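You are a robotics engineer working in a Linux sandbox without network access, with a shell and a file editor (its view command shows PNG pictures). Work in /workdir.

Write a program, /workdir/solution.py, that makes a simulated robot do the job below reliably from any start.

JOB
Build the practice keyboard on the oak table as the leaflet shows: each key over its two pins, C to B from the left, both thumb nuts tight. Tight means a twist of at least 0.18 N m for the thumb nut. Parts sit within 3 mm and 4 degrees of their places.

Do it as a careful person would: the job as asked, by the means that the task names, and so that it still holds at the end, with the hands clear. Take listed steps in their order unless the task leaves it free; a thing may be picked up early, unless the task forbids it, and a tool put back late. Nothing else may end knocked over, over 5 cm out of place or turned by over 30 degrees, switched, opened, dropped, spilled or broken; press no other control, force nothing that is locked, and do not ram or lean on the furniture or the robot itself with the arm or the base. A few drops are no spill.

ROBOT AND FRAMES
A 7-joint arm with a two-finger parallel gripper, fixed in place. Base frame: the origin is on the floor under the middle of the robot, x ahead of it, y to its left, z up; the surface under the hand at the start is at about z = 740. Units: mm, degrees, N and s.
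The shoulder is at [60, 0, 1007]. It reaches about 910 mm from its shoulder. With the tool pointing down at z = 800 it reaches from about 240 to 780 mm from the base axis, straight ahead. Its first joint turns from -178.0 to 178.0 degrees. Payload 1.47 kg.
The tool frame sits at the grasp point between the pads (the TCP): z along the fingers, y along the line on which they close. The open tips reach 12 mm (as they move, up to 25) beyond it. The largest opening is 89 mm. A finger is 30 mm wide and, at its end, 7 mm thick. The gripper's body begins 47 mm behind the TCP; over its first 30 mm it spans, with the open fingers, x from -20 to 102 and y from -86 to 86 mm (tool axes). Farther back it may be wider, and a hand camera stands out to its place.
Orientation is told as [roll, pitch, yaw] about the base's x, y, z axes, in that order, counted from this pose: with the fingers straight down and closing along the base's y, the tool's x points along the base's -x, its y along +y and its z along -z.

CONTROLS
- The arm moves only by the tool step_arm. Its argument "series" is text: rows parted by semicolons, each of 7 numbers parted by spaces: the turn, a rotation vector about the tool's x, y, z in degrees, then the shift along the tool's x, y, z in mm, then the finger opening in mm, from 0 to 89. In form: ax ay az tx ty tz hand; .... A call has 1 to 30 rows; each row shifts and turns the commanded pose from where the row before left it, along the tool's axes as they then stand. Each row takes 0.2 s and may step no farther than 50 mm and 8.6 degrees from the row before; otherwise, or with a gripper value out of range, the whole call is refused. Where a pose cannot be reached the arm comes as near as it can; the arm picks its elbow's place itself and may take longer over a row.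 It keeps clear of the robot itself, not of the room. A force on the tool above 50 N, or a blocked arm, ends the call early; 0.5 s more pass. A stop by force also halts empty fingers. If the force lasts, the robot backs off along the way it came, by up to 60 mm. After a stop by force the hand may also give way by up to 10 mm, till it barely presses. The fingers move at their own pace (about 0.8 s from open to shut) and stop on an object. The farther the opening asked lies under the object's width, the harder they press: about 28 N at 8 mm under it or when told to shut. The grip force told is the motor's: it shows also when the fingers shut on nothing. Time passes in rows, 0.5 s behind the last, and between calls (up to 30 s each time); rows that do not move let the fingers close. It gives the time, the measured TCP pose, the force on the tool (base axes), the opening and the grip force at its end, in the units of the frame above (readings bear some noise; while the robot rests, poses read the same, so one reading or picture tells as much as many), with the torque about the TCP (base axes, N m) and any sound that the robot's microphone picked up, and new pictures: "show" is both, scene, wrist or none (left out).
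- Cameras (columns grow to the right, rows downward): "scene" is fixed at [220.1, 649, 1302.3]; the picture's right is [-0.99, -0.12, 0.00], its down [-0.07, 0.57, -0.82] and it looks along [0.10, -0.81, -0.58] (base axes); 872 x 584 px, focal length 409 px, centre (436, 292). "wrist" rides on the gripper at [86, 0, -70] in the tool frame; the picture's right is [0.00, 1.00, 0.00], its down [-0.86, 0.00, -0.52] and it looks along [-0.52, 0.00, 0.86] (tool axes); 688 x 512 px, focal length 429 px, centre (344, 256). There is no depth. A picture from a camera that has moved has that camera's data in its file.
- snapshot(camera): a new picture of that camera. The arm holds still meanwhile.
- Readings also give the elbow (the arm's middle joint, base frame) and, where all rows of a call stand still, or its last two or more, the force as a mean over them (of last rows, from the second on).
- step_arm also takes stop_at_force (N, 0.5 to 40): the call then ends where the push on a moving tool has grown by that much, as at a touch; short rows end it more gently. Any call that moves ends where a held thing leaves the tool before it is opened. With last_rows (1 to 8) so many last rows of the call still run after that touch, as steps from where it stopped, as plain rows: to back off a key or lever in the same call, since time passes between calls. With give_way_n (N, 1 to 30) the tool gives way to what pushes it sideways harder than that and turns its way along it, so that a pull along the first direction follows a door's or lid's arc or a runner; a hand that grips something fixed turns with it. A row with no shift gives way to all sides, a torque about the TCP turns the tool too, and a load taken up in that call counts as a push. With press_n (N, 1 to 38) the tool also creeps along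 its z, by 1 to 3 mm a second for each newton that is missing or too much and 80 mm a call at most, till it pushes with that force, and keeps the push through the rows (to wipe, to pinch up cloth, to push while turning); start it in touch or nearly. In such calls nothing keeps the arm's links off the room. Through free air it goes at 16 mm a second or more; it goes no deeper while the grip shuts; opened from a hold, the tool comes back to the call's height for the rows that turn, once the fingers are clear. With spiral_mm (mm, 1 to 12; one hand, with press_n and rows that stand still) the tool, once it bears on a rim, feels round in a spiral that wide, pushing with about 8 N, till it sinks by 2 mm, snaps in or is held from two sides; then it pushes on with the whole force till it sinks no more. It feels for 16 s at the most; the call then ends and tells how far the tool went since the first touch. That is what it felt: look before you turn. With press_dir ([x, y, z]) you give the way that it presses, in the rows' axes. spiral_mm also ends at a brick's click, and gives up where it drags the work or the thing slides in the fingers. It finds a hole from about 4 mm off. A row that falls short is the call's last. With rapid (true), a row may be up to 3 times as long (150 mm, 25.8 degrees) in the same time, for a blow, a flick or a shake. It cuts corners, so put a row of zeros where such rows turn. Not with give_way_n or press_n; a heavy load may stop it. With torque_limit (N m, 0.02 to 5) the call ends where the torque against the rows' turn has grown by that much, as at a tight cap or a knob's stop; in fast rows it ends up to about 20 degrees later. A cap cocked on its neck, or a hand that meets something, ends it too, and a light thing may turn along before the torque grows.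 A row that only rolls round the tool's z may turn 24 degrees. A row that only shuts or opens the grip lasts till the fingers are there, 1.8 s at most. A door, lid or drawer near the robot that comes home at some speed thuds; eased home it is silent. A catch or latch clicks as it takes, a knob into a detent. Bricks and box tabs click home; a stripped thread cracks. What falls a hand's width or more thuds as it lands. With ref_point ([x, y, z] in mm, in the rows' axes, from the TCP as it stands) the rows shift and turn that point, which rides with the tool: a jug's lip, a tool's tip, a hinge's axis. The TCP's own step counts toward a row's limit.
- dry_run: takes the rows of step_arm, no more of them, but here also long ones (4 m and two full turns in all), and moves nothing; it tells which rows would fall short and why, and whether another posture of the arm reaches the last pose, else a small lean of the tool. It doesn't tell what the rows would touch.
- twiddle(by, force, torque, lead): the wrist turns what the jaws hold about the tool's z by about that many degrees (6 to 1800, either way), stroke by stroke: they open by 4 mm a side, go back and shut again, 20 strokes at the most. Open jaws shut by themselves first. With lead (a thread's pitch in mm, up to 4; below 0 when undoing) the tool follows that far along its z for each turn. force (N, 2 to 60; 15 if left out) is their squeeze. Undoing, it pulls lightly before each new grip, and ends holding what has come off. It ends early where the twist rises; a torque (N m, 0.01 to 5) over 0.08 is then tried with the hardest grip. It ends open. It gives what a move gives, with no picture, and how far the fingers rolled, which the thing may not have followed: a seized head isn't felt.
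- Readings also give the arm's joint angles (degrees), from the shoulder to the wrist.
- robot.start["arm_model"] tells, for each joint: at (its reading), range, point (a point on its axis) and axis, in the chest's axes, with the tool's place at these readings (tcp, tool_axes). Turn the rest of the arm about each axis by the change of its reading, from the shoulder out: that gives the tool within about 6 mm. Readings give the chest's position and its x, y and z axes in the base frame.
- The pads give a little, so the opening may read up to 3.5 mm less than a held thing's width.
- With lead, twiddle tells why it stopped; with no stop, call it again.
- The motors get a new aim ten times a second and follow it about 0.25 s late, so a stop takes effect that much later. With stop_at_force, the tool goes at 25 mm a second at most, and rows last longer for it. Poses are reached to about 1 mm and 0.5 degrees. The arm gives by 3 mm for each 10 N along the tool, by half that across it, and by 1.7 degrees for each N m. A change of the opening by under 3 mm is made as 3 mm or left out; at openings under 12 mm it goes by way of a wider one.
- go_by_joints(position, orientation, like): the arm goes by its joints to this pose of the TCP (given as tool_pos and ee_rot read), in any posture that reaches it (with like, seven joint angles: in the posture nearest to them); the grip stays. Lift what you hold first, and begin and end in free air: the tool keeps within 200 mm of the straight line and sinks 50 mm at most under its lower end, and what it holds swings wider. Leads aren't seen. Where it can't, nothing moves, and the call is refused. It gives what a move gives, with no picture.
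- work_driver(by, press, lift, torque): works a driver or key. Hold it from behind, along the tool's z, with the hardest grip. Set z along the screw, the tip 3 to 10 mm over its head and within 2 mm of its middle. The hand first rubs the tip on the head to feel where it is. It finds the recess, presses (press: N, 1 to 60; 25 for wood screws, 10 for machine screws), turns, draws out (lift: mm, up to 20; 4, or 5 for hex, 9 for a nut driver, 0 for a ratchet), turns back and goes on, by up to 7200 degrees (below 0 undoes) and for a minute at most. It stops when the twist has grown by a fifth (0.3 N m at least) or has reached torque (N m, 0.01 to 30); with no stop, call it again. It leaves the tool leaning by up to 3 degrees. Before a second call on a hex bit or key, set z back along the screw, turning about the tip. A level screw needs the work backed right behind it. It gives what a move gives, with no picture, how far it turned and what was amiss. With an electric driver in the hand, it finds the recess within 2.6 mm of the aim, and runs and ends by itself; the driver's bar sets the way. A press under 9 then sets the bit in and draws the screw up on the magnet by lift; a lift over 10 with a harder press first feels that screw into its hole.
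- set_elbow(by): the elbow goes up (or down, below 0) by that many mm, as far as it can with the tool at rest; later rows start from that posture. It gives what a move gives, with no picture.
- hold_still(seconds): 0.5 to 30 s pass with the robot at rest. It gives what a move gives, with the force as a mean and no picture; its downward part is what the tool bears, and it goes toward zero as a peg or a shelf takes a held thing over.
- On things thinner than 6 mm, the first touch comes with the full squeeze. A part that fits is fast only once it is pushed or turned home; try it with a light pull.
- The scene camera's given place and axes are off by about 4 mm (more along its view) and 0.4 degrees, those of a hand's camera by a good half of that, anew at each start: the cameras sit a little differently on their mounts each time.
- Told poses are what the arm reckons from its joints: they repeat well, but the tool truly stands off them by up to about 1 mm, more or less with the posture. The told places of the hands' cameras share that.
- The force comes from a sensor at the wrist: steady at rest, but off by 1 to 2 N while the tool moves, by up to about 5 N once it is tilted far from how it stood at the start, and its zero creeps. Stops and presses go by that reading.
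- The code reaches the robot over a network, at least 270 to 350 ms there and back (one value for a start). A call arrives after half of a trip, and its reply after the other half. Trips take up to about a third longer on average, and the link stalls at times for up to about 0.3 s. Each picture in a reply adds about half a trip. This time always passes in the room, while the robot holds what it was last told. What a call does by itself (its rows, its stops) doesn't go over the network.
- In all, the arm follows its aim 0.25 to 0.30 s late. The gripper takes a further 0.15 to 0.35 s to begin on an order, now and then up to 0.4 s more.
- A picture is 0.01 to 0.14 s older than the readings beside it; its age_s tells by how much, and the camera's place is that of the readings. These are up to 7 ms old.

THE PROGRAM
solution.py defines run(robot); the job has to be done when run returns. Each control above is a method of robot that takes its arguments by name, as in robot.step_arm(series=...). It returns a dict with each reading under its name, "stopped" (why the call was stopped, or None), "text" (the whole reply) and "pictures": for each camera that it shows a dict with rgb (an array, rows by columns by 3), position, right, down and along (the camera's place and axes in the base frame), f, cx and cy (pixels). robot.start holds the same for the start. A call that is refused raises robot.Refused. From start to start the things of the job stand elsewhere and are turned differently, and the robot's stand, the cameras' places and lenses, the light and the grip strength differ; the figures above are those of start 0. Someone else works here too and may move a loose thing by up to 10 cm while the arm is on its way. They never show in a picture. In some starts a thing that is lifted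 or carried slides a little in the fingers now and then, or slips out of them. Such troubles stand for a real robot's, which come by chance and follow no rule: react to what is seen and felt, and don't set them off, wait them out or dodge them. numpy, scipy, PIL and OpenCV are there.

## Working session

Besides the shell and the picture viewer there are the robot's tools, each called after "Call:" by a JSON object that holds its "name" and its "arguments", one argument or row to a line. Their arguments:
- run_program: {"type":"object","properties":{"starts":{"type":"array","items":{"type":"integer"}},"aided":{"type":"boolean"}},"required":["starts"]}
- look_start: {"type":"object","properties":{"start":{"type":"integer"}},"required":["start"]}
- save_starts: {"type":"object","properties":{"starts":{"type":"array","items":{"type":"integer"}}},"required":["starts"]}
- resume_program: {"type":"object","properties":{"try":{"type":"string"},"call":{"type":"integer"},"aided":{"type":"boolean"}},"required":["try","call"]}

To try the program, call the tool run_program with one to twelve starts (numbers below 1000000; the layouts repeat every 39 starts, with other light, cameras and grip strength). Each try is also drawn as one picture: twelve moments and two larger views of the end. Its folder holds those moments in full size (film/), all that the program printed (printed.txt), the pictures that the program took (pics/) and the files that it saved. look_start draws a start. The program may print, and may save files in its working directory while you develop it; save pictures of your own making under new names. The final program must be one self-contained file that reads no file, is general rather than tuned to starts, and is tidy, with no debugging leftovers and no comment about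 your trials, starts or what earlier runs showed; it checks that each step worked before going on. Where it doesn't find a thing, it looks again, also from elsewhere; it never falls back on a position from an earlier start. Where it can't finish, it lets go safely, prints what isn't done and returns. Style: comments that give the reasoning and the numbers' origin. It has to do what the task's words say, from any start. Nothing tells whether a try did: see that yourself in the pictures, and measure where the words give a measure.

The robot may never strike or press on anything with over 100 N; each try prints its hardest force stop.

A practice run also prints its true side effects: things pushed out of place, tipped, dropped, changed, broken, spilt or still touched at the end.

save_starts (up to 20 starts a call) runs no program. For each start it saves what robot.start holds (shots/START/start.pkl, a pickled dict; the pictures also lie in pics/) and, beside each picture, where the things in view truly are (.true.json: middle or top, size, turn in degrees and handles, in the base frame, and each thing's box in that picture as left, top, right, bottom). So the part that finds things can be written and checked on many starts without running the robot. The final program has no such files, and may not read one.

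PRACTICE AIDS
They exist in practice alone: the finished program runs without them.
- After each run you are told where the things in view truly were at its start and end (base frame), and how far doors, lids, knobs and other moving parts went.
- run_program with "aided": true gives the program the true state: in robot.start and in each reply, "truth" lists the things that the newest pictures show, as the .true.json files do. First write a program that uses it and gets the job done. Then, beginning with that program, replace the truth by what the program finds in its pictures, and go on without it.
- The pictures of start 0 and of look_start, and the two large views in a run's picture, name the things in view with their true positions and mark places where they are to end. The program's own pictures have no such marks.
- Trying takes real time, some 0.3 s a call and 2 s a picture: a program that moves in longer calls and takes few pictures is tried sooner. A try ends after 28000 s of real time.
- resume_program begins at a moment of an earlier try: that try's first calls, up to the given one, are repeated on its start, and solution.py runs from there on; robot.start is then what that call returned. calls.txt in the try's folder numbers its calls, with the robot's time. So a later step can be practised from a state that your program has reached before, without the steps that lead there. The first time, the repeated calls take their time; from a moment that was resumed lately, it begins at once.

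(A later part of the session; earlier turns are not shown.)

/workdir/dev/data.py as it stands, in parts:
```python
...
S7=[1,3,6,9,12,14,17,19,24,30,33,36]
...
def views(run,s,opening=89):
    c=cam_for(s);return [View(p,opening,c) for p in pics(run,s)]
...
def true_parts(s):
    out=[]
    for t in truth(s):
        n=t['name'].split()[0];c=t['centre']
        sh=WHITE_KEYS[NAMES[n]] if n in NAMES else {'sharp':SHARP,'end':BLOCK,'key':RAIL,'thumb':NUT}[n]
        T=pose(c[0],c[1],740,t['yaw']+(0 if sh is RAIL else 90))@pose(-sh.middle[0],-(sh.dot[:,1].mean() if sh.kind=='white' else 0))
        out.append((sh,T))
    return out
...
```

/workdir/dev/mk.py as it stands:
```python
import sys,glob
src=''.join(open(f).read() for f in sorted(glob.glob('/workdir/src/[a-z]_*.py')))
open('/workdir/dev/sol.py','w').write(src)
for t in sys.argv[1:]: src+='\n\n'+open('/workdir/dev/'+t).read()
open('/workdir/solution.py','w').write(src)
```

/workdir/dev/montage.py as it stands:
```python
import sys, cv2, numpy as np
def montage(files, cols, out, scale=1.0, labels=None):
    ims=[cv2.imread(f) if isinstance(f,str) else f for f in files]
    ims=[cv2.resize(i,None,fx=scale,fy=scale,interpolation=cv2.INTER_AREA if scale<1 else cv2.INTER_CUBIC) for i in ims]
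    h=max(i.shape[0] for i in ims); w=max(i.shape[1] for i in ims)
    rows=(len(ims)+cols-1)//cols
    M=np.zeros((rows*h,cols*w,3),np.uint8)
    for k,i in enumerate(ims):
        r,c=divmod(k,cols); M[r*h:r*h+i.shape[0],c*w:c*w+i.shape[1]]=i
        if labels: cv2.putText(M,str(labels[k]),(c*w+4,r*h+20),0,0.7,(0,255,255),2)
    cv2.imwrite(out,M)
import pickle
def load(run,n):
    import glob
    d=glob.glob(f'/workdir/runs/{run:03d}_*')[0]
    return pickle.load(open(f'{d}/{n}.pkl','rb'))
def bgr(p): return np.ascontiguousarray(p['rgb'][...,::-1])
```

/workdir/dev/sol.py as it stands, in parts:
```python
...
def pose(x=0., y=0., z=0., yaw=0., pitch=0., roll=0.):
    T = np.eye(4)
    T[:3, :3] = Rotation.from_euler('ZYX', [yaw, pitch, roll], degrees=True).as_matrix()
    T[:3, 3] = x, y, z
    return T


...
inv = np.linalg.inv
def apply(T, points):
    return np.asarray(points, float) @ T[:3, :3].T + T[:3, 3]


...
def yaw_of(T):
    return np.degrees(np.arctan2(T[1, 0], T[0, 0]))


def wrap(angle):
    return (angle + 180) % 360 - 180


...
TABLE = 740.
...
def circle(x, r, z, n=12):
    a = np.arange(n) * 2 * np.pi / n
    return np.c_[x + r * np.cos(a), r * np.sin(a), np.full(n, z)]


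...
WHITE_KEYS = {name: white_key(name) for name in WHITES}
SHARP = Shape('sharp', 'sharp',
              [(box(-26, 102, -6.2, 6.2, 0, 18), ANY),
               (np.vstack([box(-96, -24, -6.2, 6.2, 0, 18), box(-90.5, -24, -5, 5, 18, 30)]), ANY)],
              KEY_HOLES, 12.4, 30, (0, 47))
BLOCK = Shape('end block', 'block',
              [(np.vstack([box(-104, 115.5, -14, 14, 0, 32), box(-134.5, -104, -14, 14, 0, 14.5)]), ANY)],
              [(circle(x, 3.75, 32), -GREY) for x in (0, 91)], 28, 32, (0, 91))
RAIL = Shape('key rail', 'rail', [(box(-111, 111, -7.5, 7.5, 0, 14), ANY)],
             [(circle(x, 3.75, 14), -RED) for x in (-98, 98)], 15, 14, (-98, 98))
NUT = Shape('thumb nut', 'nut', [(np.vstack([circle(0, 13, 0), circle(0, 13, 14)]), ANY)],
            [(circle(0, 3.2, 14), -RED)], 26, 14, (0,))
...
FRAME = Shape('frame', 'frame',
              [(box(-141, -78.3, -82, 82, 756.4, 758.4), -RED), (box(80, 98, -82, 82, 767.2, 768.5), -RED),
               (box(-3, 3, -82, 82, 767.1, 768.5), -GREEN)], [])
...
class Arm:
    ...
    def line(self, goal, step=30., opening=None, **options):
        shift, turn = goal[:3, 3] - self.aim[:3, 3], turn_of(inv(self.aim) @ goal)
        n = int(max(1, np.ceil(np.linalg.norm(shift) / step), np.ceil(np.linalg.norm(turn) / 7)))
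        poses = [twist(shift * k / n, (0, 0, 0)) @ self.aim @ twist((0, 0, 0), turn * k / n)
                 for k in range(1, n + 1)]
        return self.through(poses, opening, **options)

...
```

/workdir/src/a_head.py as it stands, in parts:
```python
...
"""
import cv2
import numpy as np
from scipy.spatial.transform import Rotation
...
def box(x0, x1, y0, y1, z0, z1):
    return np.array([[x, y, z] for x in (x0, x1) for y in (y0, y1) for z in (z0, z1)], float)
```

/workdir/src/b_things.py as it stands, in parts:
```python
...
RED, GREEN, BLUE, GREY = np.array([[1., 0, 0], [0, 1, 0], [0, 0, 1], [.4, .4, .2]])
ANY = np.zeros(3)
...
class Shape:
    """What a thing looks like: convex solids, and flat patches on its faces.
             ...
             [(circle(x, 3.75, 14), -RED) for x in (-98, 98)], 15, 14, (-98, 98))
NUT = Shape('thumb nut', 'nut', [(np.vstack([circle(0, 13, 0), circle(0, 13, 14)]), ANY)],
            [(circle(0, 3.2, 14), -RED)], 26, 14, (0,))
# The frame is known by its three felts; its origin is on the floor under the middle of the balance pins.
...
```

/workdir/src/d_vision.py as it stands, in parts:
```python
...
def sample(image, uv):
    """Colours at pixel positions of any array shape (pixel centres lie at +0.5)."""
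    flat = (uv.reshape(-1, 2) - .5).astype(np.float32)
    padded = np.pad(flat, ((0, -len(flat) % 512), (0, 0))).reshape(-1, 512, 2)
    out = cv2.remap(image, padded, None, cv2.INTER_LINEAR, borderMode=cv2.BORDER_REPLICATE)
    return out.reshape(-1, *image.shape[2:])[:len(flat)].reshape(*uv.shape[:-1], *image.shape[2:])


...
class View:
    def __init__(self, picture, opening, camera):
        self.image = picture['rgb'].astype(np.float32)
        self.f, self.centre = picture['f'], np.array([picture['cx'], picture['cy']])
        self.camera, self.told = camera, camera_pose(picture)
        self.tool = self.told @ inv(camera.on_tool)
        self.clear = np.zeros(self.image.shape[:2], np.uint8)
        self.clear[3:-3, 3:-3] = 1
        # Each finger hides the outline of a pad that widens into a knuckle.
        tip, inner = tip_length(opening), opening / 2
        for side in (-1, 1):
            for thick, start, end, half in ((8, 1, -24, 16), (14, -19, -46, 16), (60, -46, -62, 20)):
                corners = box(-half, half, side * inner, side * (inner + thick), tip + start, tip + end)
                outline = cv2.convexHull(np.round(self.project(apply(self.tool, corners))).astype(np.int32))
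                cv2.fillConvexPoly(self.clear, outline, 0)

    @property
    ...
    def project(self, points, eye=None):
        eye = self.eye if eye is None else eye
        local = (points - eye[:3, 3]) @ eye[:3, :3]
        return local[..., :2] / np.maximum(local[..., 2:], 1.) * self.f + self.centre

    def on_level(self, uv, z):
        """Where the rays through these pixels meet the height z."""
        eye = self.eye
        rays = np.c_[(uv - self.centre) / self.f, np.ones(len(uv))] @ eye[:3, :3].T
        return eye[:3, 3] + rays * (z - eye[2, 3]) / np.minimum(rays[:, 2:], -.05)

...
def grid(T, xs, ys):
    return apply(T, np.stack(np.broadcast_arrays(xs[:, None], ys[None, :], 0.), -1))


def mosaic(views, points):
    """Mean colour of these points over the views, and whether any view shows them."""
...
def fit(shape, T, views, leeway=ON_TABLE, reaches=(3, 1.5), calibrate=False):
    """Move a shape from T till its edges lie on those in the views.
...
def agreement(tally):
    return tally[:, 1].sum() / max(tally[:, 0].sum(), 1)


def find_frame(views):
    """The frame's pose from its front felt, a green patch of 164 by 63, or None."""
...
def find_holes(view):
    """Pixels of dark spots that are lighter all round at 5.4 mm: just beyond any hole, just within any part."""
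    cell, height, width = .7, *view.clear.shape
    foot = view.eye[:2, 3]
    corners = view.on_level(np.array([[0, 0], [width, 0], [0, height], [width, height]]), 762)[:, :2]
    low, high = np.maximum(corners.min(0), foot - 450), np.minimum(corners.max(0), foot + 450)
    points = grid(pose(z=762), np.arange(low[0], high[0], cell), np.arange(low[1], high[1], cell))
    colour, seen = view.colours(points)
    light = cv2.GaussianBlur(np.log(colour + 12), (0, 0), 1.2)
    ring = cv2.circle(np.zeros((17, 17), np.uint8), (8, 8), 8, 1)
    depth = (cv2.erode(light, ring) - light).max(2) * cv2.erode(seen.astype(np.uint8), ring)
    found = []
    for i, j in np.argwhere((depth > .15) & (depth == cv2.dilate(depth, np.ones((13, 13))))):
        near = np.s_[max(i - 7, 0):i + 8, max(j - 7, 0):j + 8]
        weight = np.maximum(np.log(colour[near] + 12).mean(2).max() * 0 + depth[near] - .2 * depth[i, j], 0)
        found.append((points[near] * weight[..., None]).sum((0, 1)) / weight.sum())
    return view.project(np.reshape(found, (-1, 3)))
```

```bash
cd /workdir/src && python - <<'EOF'
s=open('d_vision.py').read()
s=s.replace("np.maximum(np.log(colour[near] + 12).mean(2).max() * 0 + depth[near] - .2 * depth[i, j], 0)","np.maximum(depth[near] - .2 * depth[i, j], 0)")
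s+='''class Part:
    def __init__(self, shape, T, score=1.):
        self.shape, self.pose, self.score = shape, T, score

    @property
    def middle(self):
        return apply(self.pose, self.shape.middle)


def tint(views, T, points):
    """Median colour of these points of a part, or NaN where no view shows them."""
    colours = np.vstack([colour[seen] for colour, seen in (view.colours(apply(T, points)) for view in views)])
    return np.median(colours, 0) + 4 if len(colours) else np.full(3, np.nan)


def right_colours(shape, T, views):
    """Colours are compared as ratios, which exposure hardly changes.

    Against red, the table has 0.6 to 0.8 of green and 0.3 to 0.55 of blue, a key's tail over 0.83 and 0.54.
    """
    def along(z, *xs):
        return tint(views, T, [[x, 0, z] for x in xs])

    if shape.kind in ('white', 'sharp'):
        tail, end = along(18, 10, 18, 26, 34), along(18, 60, 72, 84, 94)
        if not tail[1] > .8 * tail[0] or not tail[2] > .48 * tail[0] or end[1] < max(.79 * end[0], .5 * tail[1]):
            return False
        top = along(shape.height, -35, -45, -55, -65, -75, -85)
        if shape.kind == 'white':
            return top[2] > .8 * top[0] and top[1] > .6 * tail[1]
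        return top[2] > .6 * top[0] and top[1] < .9 * tail[1]
    if shape.kind == 'nut':
        top = tint(views, T, circle(0, 8, 14))
        return top[1] > .66 * top[0] and top[2] < .95 * top[0] and top[0] > 90
    top = along(shape.height, -70, -45, -20, 20, 45, 70)
    return top[1] < .6 * top[0] if shape.kind == 'rail' else top[2] > .8 * top[0]


def dot_miss(shape, T, views):
    """How far (degrees) the hue of a white key's dot is from this key's; white and the grey letter add no hue."""
    disc = np.vstack([shape.dot, (shape.dot + shape.dot.mean(0)) / 2])
    colours = np.vstack([colour[seen] for colour, seen in (view.colours(apply(T, disc)) for view in views)])
    if len(colours) < 12:
        return 180.
    r, g, b = colours.mean(0) / tint(views, T, [[x, 0, 18] for x in (-50, -70, -90, -105, -115)])
    return abs(wrap(np.degrees(np.arctan2(np.sqrt(3) * (g - b), 2 * r - g - b)) - shape.hue))


def confirm(shape, T, views, reaches=(3, 1.5)):
    """The part, if the views bear out a shape lying about at T; else None."""
    T, tally = fit(shape, T, views, reaches=reaches)
    solids, holes = tally[:len(shape.solids)], tally[len(shape.solids):]
    if solids[:, 0].min() < 8 or holes[:, 0].sum() < 4 or not right_colours(shape, T, views):
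        return None
    score = min((solids[:, 1] / solids[:, 0]).min(), agreement(holes) + .2)
    if shape.kind == 'white':
        score -= dot_miss(shape, T, views) / 150
    return Part(shape, T, score) if score > .5 else None


def covers(part, points, margin):
    """Which of these points lie over the part's outline, widened by a margin."""
    local = apply(inv(part.pose), points)[..., :2]
    return np.any([np.all((local > corners[:, :2].min(0) - margin) & (local < corners[:, :2].max(0) + margin), -1)
                   for corners, _ in part.shape.solids], 0)


def spine(part):
    return apply(part.pose, [[x, 0, 0] for x in np.linspace(part.shape.front + 8, part.shape.back - 8, 30)])


def find_parts(views):
    """The parts that lie the right way up on the table.  Holes at the right distance suggest them."""
    found = []
    for view in views:
        holes = find_holes(view)
        for shapes, z in (([SHARP, *WHITE_KEYS.values()], 18), ([BLOCK], 32), ([RAIL], 14), ([NUT], 14)):
            spots, (first, *_, last) = view.on_level(holes, TABLE + z)[:, :2], shapes[0].holes * 2
            apart = np.linalg.norm(spots[:, None] - spots, axis=2)
            for i, j in np.argwhere(abs(apart - (last - first)) <= (last - first) / 20):
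                way = spots[j] - spots[i]
                T = pose(*(spots[i] + spots[j]) / 2, TABLE, np.degrees(np.arctan2(way[1], way[0])))
                T = T @ pose(-(first + last) / 2)
                if any(part.shape in shapes and part.score > .7 and abs(part.pose - T)[:3, 3].max() < 4
                       for part in found):
                    continue
                near = [v for v in views if v.colours(apply(T, [[x, 0, z] for x in (-90, 0, 90)]))[1].any()]
                for shape in shapes:
                    if right_colours(shape, T, near) and (shape.kind != 'white' or dot_miss(shape, T, near) < 60):
                        found += filter(None, [confirm(shape, T, near, (4, 2, 1.5))])
    parts = []
    for part in sorted(found, key=lambda part: (part.shape is NUT, -part.score)):
        if not any(covers(other, spine(part), 2).any() for other in parts):
            parts.append(part)
    return parts


def find_leaflet(views, frame):
    """The middle of the leaflet's lower edge: 443 mm of white paper that begin behind the frame."""
    best, xs, ys = (-np.inf, None), np.arange(110, 420, 3.), np.arange(-600, 600, 5.)
    colour, _ = mosaic(views, grid(frame @ pose(z=743), np.arange(-200, 720, 3.), np.arange(-750, 750, 3.)))
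    paper = np.clip(colour.min(2) / (colour.max(2) + 20), .4, .75).astype(np.float32)
    for yaw in range(-30, 31):
        strip = sample(paper, (grid(pose(yaw=yaw), xs, ys)[..., 1::-1] + [750, 200]) / 3 + .5)
        step = cv2.blur(strip[3:] - strip[:-3], (89, 2), borderType=cv2.BORDER_CONSTANT)
        i, j = np.unravel_index(step.argmax(), step.shape)
        best = max(best, (step[i, j], frame @ pose(yaw=yaw) @ pose(xs[i] + 3, ys[j], TABLE)), key=lambda b: b[0])
    return best[1] if best[0] > .08 else None


'''
open('d_vision.py','w').write(s)
EOF
cd ../dev; python mk.py; cat > dtest.py <<'EOF'
from data import *
from montage import *
import time,sys
ims=[]
for s in S7:
  V=views(7,s);F=find_frame(V);F,_=fit(FRAME,F,V,reaches=(6,3,1.5),calibrate=True)
  t=time.time();P=find_parts(V);L=find_leaflet(V,F);tr=true_parts(s);msg=[];errs=[]
  for p in P:
    m=[(sh,T) for sh,T in tr if np.linalg.norm(Part(sh,T).middle-p.middle)<6 and sh is p.shape and (sh in(NUT,RAIL) or abs(wrap(yaw_of(T)-yaw_of(p.pose)))<3)]
    if m: tr=[x for x in tr if x[1] is not m[0][1]];errs.append(np.linalg.norm(Part(*m[0]).middle-p.middle))
    else: msg.append(f'+{p.shape.name}{p.middle[:2].round()} {p.score:.2f}')
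  Lf=inv(F)@L
  print(s,'%.1fs'%(time.time()-t),'err %.1f'%max(errs),'minscore',[(p.shape.name,round(float(p.score),2)) for p in sorted(P,key=lambda p:p.score)[:3]],msg,'MISS',[sh.name for sh,T in tr],'leaf',Lf[:2,3].round(),round(yaw_of(Lf)))
  c,_=mosaic(V,grid(F@pose(z=750),np.arange(420,-300,-2.),np.arange(600,-600,-2.)));im=c[...,::-1].astype(np.uint8).copy()
  px=lambda X:tuple(int(k) for k in ((np.array([600,420])-apply(inv(F),X)[1::-1])/2))
  cv2.line(im,px(apply(L,[0,-221,0])),px(apply(L,[0,221,0])),(0,0,255),2)
  for p in P: cv2.line(im,px(spine(p)[0]),px(spine(p)[-1]),(255,0,255),2)
  ims.append(im)
montage(ims,3,'../view/m1.png',1,S7)
EOF
python dtest.py
```

```text
1 8.1s err 2.1 minscore [('thumb nut', 0.51), ('thumb nut', 0.52), ('end block', 0.52)] ['+end block[955. 121.] 0.52', '+thumb nut[841.  84.] 0.80', '+thumb nut[ 439. -281.] 0.73', '+thumb nut[851. -53.] 0.65', '+thumb nut[740.  17.] 0.63', '+thumb nut[876. 123.] 0.60', '+thumb nut[852. 130.] 0.58', '+thumb nut[879.  82.] 0.57', '+thumb nut[815. -71.] 0.55', '+thumb nut[742. -13.] 0.55', '+thumb nut[758. 205.] 0.54', '+thumb nut[854. 103.] 0.53', '+thumb nut[ 702. -100.] 0.52', '+thumb nut[713. -71.] 0.51'] MISS ['key rail'] leaf [190. -67.] -8
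3 12.1s err 1.1 minscore [('thumb nut', 0.51), ('thumb nut', 0.52), ('thumb nut', 0.52)] ['+thumb nut[ 416. -325.] 0.75', '+thumb nut[693. 144.] 0.62', '+thumb nut[468. 108.] 0.61', '+thumb nut[767. -12.] 0.60', '+thumb nut[778.   7.] 0.58', '+thumb nut[ 472. -455.] 0.57', '+thumb nut[725. 190.] 0.57', '+thumb nut[472.  73.] 0.55', '+thumb nut[749.  34.] 0.52', '+thumb nut[749.   7.] 0.52', '+thumb nut[692. 255.] 0.52', '+thumb nut[690. -76.] 0.51'] MISS ['sharp', 'sharp', 'thumb nut'] leaf [200.   5.] 0
6 8.5s err 1.5 minscore [('key rail', 0.51), ('thumb nut', 0.54), ('end block', 0.56)] ['+end block[845. 461.] 0.60', '+end block[824. 485.] 0.56', '+key rail[755. -75.] 0.51', '+thumb nut[666.  44.] 0.71', '+thumb nut[698. 364.] 0.59', '+thumb nut[616. 509.] 0.58', '+thumb nut[732. 588.] 0.57', '+thumb nut[581. 536.] 0.57', '+thumb nut[731. 563.] 0.56', '+thumb nut[532. 606.] 0.54'] MISS [] leaf [175. -26.] -2
9 7.0s err 2.3 minscore [('thumb nut', 0.52), ('thumb nut', 0.53), ('thumb nut', 0.53)] ['+end block[762. 492.] 0.53', '+thumb nut[685.  37.] 0.66', '+thumb nut[ 328. -746.] 0.62', '+thumb nut[749. 399.] 0.62', '+thumb nut[834. 509.] 0.57', '+thumb nut[614. 561.] 0.56', '+thumb nut[768. 589.] 0.56', '+thumb nut[673. 486.] 0.55', '+thumb nut[663. 716.] 0.53', '+thumb nut[437. 380.] 0.53', '+thumb nut[627. 545.] 0.52'] MISS ['key rail'] leaf [208. -12.] 5
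12 7.6s err 0.9 minscore [('thumb nut', 0.53), ('thumb nut', 0.53), ('thumb nut', 0.53)] ['+thumb nut[ 455. -410.] 0.67', '+thumb nut[ 765. -211.] 0.59', '+thumb nut[786.   9.] 0.57', '+thumb nut[ 762. -164.] 0.54', '+thumb nut[ 762. -180.] 0.54', '+thumb nut[880. -28.] 0.53', '+thumb nut[906. -57.] 0.53', '+thumb nut[910.  -8.] 0.53', '+thumb nut[600.  71.] 0.53'] MISS ['sharp', 'key rail'] leaf [220. -20.] 4
14 8.1s err 1.6 minscore [('thumb nut', 0.51), ('thumb nut', 0.53), ('thumb nut', 0.53)] ['+thumb nut[650.  39.] 0.77', '+thumb nut[773. 411.] 0.67', '+thumb nut[  1. 723.] 0.60', '+thumb nut[740. 376.] 0.59', '+thumb nut[679. 461.] 0.57', '+thumb nut[ 284. -700.] 0.53', '+thumb nut[ 873. -337.] 0.53', '+thumb nut[798. 417.] 0.51'] MISS ['key rail'] leaf [201. -89.] -1
17 5.8s err 1.3 minscore [('thumb nut', 0.53), ('thumb nut', 0.53), ('thumb nut', 0.53)] ['+thumb nut[656.  22.] 0.69', '+thumb nut[680. 558.] 0.57', '+thumb nut[729. 605.] 0.56', '+thumb nut[703. 530.] 0.55', '+thumb nut[ 350. -688.] 0.53', '+thumb nut[635. 691.] 0.53', '+thumb nut[638. 646.] 0.53'] MISS ['sharp'] leaf [201.  59.] -6
19 12.6s err 1.1 minscore [('thumb nut', 0.52), ('thumb nut', 0.52), ('thumb nut', 0.52)] ['+key rail[ 725. -487.] 0.55', '+thumb nut[ 443. -433.] 0.70', '+thumb nut[663. 159.] 0.64', '+thumb nut[ 472. -100.] 0.63', '+thumb nut[731.  29.] 0.62', '+thumb nut[ 658. -170.] 0.61', '+thumb nut[ 731. -150.] 0.58', '+thumb nut[ 742. -133.] 0.57', '+thumb nut[732.  -7.] 0.56', '+thumb nut[472. -58.] 0.55', '+thumb nut[472. -29.] 0.53', '+thumb nut[718. -25.] 0.52', '+thumb nut[756.  22.] 0.52', '+thumb nut[471.  48.] 0.52', '+thumb nut[472.  18.] 0.52'] MISS ['sharp', 'sharp'] leaf [173.   3.] 1
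24 7.5s err 2.2 minscore [('thumb nut', 0.52), ('thumb nut', 0.52), ('thumb nut', 0.52)] ['+thumb nut[873.  56.] 0.87', '+thumb nut[836.  99.] 0.70', '+thumb nut[ 478. -339.] 0.68', '+thumb nut[862. 100.] 0.67', '+thumb nut[740. 168.] 0.58', '+thumb nut[864. 225.] 0.57', '+thumb nut[834.  78.] 0.57', '+thumb nut[830.  52.] 0.54', '+thumb nut[877.  80.] 0.53', '+thumb nut[745.  54.] 0.52', '+thumb nut[863. 210.] 0.52', '+thumb nut[846. 262.] 0.52'] MISS ['sharp'] leaf [190.  58.] -2
30 10.6s err 1.3 minscore [('thumb nut', 0.51), ('thumb nut', 0.52), ('thumb nut', 0.52)] ['+thumb nut[ 419. -379.] 0.72', '+thumb nut[878.  48.] 0.61', '+thumb nut[848.  51.] 0.61', '+thumb nut[889.   5.] 0.56', '+thumb nut[890.  31.] 0.54', '+thumb nut[830.  71.] 0.53', '+thumb nut[737. -74.] 0.53', '+thumb nut[852. 161.] 0.52', '+thumb nut[851. 187.] 0.52', '+thumb nut[737. -56.] 0.51'] MISS ['sharp', 'key rail'] leaf [198.  72.] 2
33 7.0s err 1.5 minscore [('thumb nut', 0.52), ('thumb nut', 0.53), ('thumb nut', 0.53)] ['+thumb nut[803. 175.] 0.76', '+thumb nut[642. 776.] 0.70', '+thumb nut[780. 657.] 0.58', '+thumb nut[691. 453.] 0.58', '+thumb nut[645. 572.] 0.57', '+thumb nut[443. 431.] 0.55', '+thumb nut[654. 757.] 0.55', '+thumb nut[765. 675.] 0.55', '+thumb nut[645. 534.] 0.54', '+thumb nut[734. 664.] 0.54', '+thumb nut[709. 435.] 0.53', '+thumb nut[741. 484.] 0.53', '+thumb nut[548. 340.] 0.52'] MISS [] leaf [181.  44.] -2
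36 5.2s err 5.3 minscore [('key rail', 0.51), ('thumb nut', 0.55), ('thumb nut', 0.56)] ['+A key[279. 736.] 0.97', '+end block[634. 282.] 0.89', '+C key[176. 658.] 0.85', '+end block[719. 351.] 0.78', '+sharp[599. 261.] 0.76', '+F key[221. 672.] 0.75', '+D key[351. 750.] 0.66', '+key rail[752. -44.] 0.51', '+thumb nut[641. 101.] 0.71', '+thumb nut[642. 772.] 0.56', '+thumb nut[602. 581.] 0.55'] MISS ['C key', 'D key', 'F key', 'A key', 'sharp', 'end block', 'end block'] leaf [198.  88.] 1
```

View /workdir/view/m1.png

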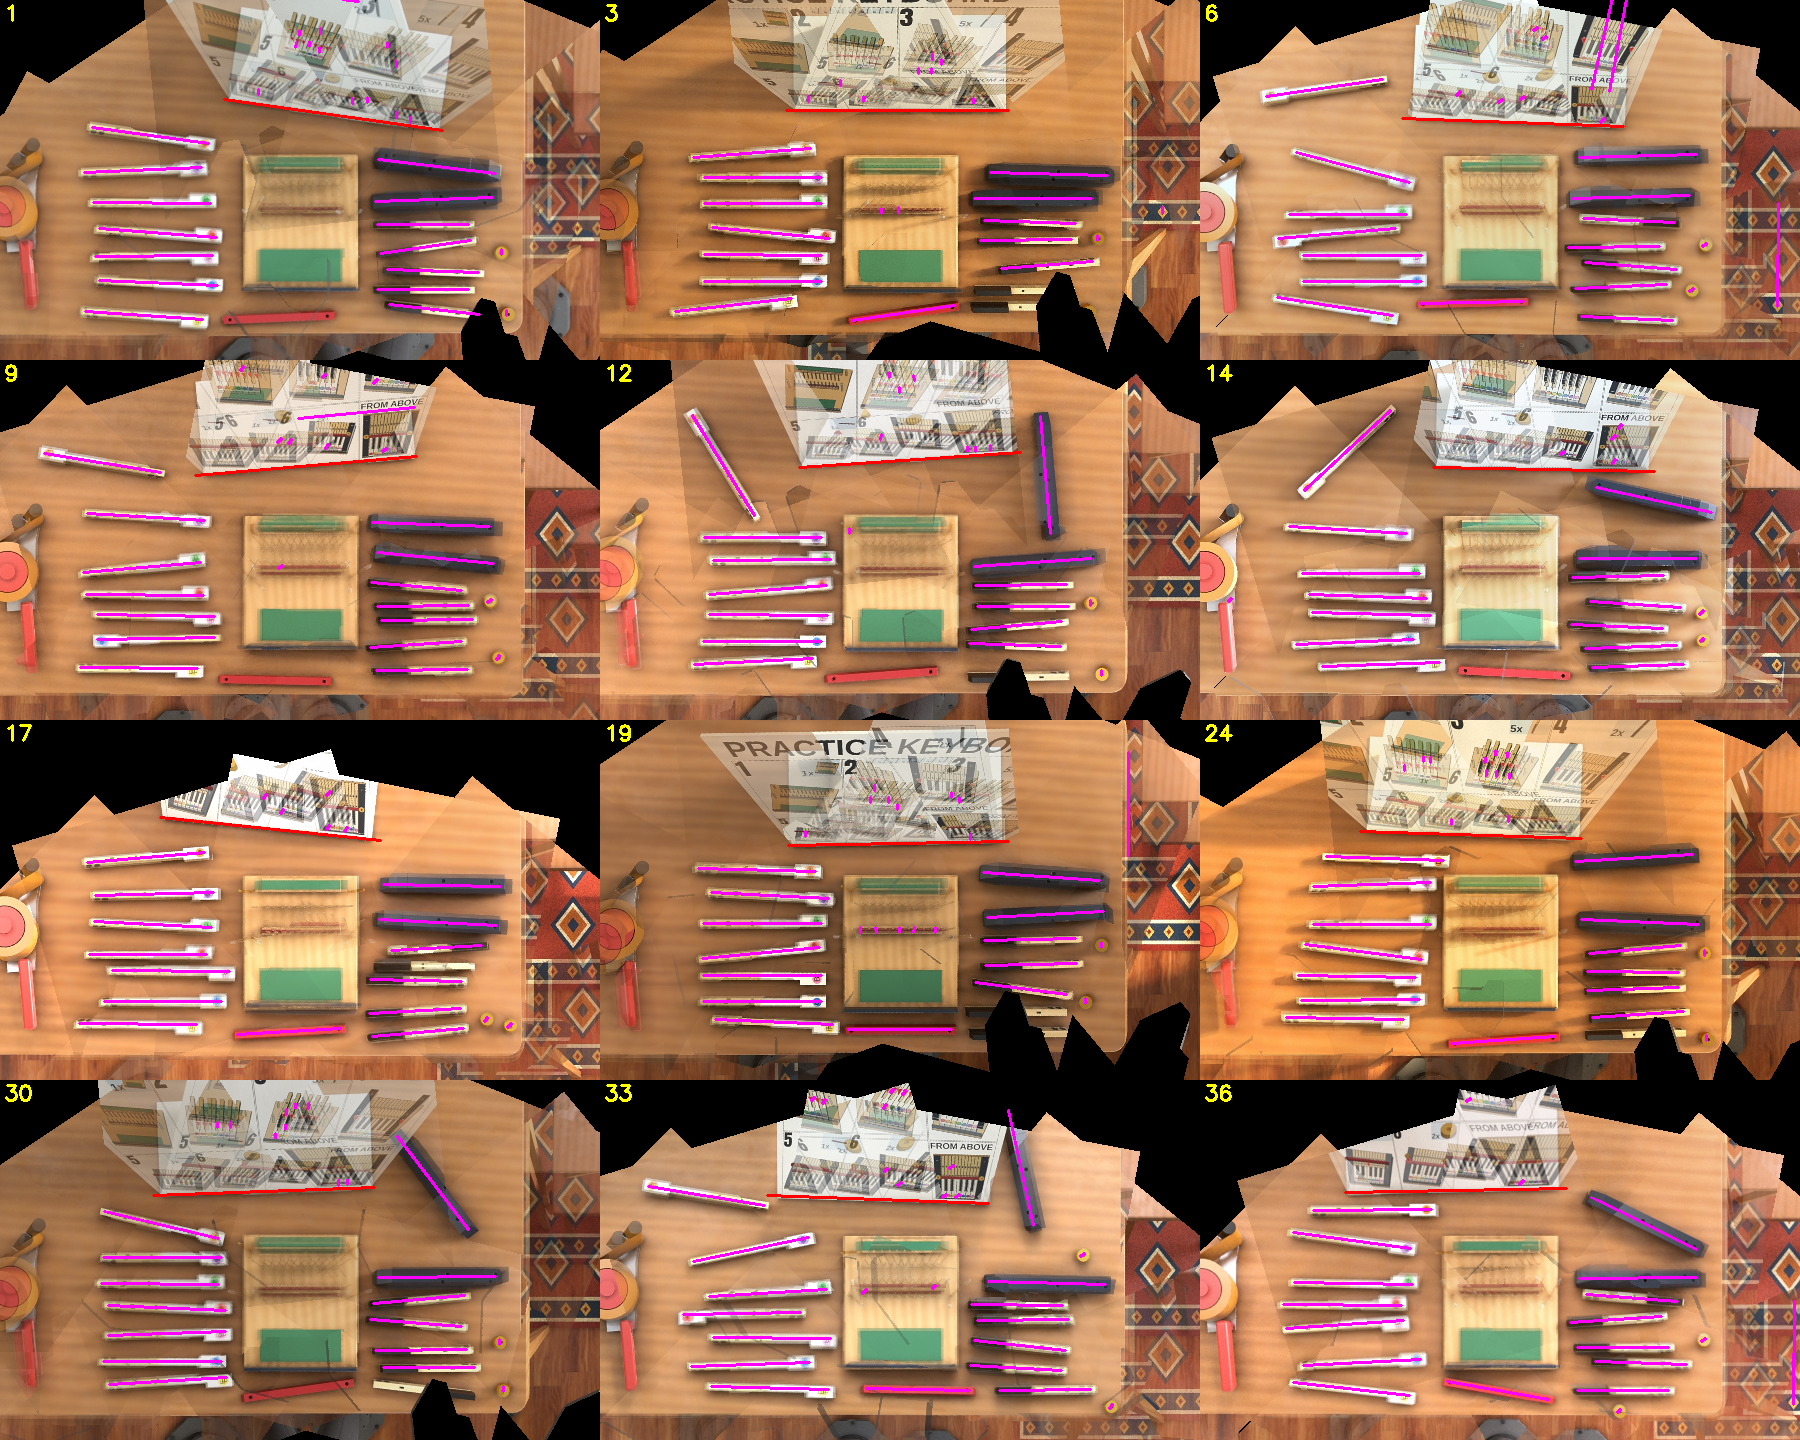

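```bash
cd /workdir/src && python - <<'EOF'
s=open('b_things.py').read()
s=s.replace("""NUT = Shape('thumb nut', 'nut', [(np.vstack([circle(0, 13, 0), circle(0, 13, 14)]), ANY)],
            [(circle(0, 3.2, 14), -RED)], 26, 14, (0,))""","""# A nut's side has the table's colour, so only its top is looked for.
NUT = Shape('thumb nut', 'nut', [(circle(0, 12.9, 14, 24), ANY)], [(circle(0, 3.2, 14), -RED)], 25.5, 14, (0,))""")
open('b_things.py','w').write(s)
s=open('d_vision.py').read()
a=s.index('def find_parts');b=s.index('def find_leaflet')
s=s[:a]+'''def find_parts(views, frame):
    """The parts that lie the right way up on the table.  Holes at the right distance suggest them."""
    found, holes = [], [view.holes for view in views]
    for shapes, z in (([SHARP, *WHITE_KEYS.values()], 18), ([BLOCK], 32), ([RAIL], 14), ([NUT], 14)):
        spots = np.vstack([view.on_level(uv, TABLE + z) for view, uv in zip(views, holes)])
        spots = spots[~covers(Part(BOARD, frame), spots, 0), :2]
        spots = spots[~np.tril(np.linalg.norm(spots[:, None] - spots, axis=2) < 2, -1).any(1)]
        first, last = shapes[0].holes[0], shapes[0].holes[-1]
        apart = np.linalg.norm(spots[:, None] - spots, axis=2)
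        for i, j in np.argwhere(abs(apart - (last - first)) <= min(last - first, 3)):
            way = spots[j] - spots[i]
            T = pose(*(spots[i] + spots[j]) / 2, TABLE, np.degrees(np.arctan2(way[1], way[0])))
            T = T @ pose(-(first + last) / 2)
            if any(part.shape in shapes and part.score > .75 and abs(part.pose - T)[:3, 3].max() < 4
                   for part in found):
                continue
            near = [view for view in views
                    if view.colours(apply(T, [[x, 0, z] for x in (shapes[-1].front, 0, shapes[-1].back)]))[1].any()]
            for shape in shapes if near else ():
                if right_colours(shape, T, near) and (shape.kind != 'white' or dot_miss(shape, T, near) < 60):
                    found += filter(None, [confirm(shape, T, near, (4, 2, 1.5))])
    parts = []
    for part in sorted(found, key=lambda part: (part.shape is NUT, -part.score)):
        if not any(covers(other, spine(part), 2).any() for other in parts):
            parts.append(part)
    return parts


'''+s[b:]
s=s.replace("""    @property
    def eye(self):""","""    def hide(self, corners):
        \"\"\"Leave out the part of the picture that this convex thing fills.\"\"\"
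        fill = np.linspace(corners[:, None], corners[None], 12).reshape(-1, 3)
        fill = fill[(fill - self.eye[:3, 3]) @ self.eye[:3, 2] > 5]
        if len(fill):
            cv2.fillConvexPoly(self.clear, cv2.convexHull(np.round(self.project(fill)).astype(np.int32)), 0)

    @cached_property
    def holes(self):
        return find_holes(self)

    @property
    def eye(self):""")
s=s.replace("""                corners = box(-half, half, side * inner, side * (inner + thick), tip + start, tip + end)
                outline = cv2.convexHull(np.round(self.project(apply(self.tool, corners))).astype(np.int32))
                cv2.fillConvexPoly(self.clear, outline, 0)
""","""                self.hide(apply(self.tool, box(-half, half, side * inner, side * (inner + thick),
                                               tip + start, tip + end)))
""")
s=s.replace("""        top = tint(views, T, circle(0, 8, 14))
        return top[1] > .66 * top[0] and top[2] < .95 * top[0] and top[0] > 90
""","""        top = tint(views, T, circle(0, 8, 14))
        plain = any(seen.all() and np.ptp(colour[:, 0]) < .3 * top[0]
                    for colour, seen in (view.colours(apply(T, circle(0, 8, 14))) for view in views))
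        return plain and top[1] > .66 * top[0] and top[2] < 1.02 * top[0] and top[0] > 90
""")
s=s.replace("return Part(shape, T, score) if score > .5 else None","return Part(shape, T, score) if score > (.7 if shape.kind in ('nut', 'rail') else .55) else None")
open('d_vision.py','w').write(s)
s=open('a_head.py').read()
s=s.replace('import cv2\n','from functools import cached_property\n\nimport cv2\n')
open('a_head.py','w').write(s)
s=open('b_things.py').read()
s=s.rstrip('\n')+'''
BOARD = Shape('board', 'frame', [(box(-157, 109, -113, 113, TABLE, 770), ANY)], [])
# The leaflet leans back on a stand; its origin is the middle of its lower edge.
LEAFLET = np.array([[x, y, z] for x, z in ((0, 0), (160, 268), (175, 0)) for y in (-222, 222)], float)


'''
open('b_things.py','w').write(s)
EOF
cd ../dev; python mk.py; python - <<'EOF'
s=open('dtest.py').read()
s=s.replace("t=time.time();P=find_parts(V);L=find_leaflet(V,F);","t=time.time();L=find_leaflet(V,F);[v.hide(apply(L,LEAFLET)) for v in V];P=find_parts(V,F);").replace("<6 and","<9 and")
open('dtest.py','w').write(s)
EOF
python dtest.py
```

```text
1 2.5s err 2.2 minscore [('sharp', 0.58), ('sharp', 0.63), ('G key', 0.82)] ['+thumb nut[ 439. -281.] 1.00'] MISS [] leaf [190. -67.] -8
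3 3.6s err 1.1 minscore [('sharp', 0.63), ('D key', 0.74), ('B key', 0.76)] ['+thumb nut[ 416. -325.] 1.00'] MISS ['sharp', 'sharp', 'thumb nut'] leaf [200.   5.] 0
6 3.6s err 1.5 minscore [('B key', 0.61), ('sharp', 0.72), ('A key', 0.74)] ['+thumb nut[666.  43.] 1.00'] MISS [] leaf [175. -26.] -2
9 3.5s err 2.3 minscore [('E key', 0.7), ('sharp', 0.71), ('key rail', 0.72)] ['+thumb nut[685.  37.] 1.00'] MISS [] leaf [208. -12.] 5
12 3.1s err 0.9 minscore [('sharp', 0.6), ('sharp', 0.84), ('G key', 0.84)] ['+thumb nut[ 455. -411.] 1.00'] MISS ['sharp'] leaf [220. -20.] 4
14 3.7s err 1.6 minscore [('B key', 0.75), ('sharp', 0.77), ('key rail', 0.77)] ['+thumb nut[650.  39.] 1.00'] MISS [] leaf [201. -89.] -1
17 4.6s err 1.3 minscore [('sharp', 0.7), ('sharp', 0.77), ('sharp', 0.78)] ['+thumb nut[656.  22.] 1.00'] MISS [] leaf [201.  59.] -6
19 2.9s err 1.3 minscore [('B key', 0.61), ('G key', 0.72), ('sharp', 0.72)] ['+thumb nut[ 443. -434.] 1.00'] MISS ['sharp', 'sharp'] leaf [173.   3.] 1
24 3.7s err 2.2 minscore [('sharp', 0.63), ('A key', 0.65), ('D key', 0.69)] ['+thumb nut[ 478. -339.] 1.00'] MISS ['sharp'] leaf [190.  58.] -2
30 2.6s err 1.3 minscore [('G key', 0.71), ('sharp', 0.72), ('sharp', 0.79)] ['+thumb nut[ 419. -379.] 1.00'] MISS ['sharp'] leaf [198.  72.] 2
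33 3.9s err 1.5 minscore [('B key', 0.69), ('D key', 0.71), ('sharp', 0.76)] ['+thumb nut[803. 175.] 1.00'] MISS [] leaf [181.  44.] -2
36 3.8s err 7.6 minscore [('D key', 0.66), ('sharp', 0.76), ('sharp', 0.76)] ['+thumb nut[641. 101.] 0.97'] MISS [] leaf [198.  88.] 1
```

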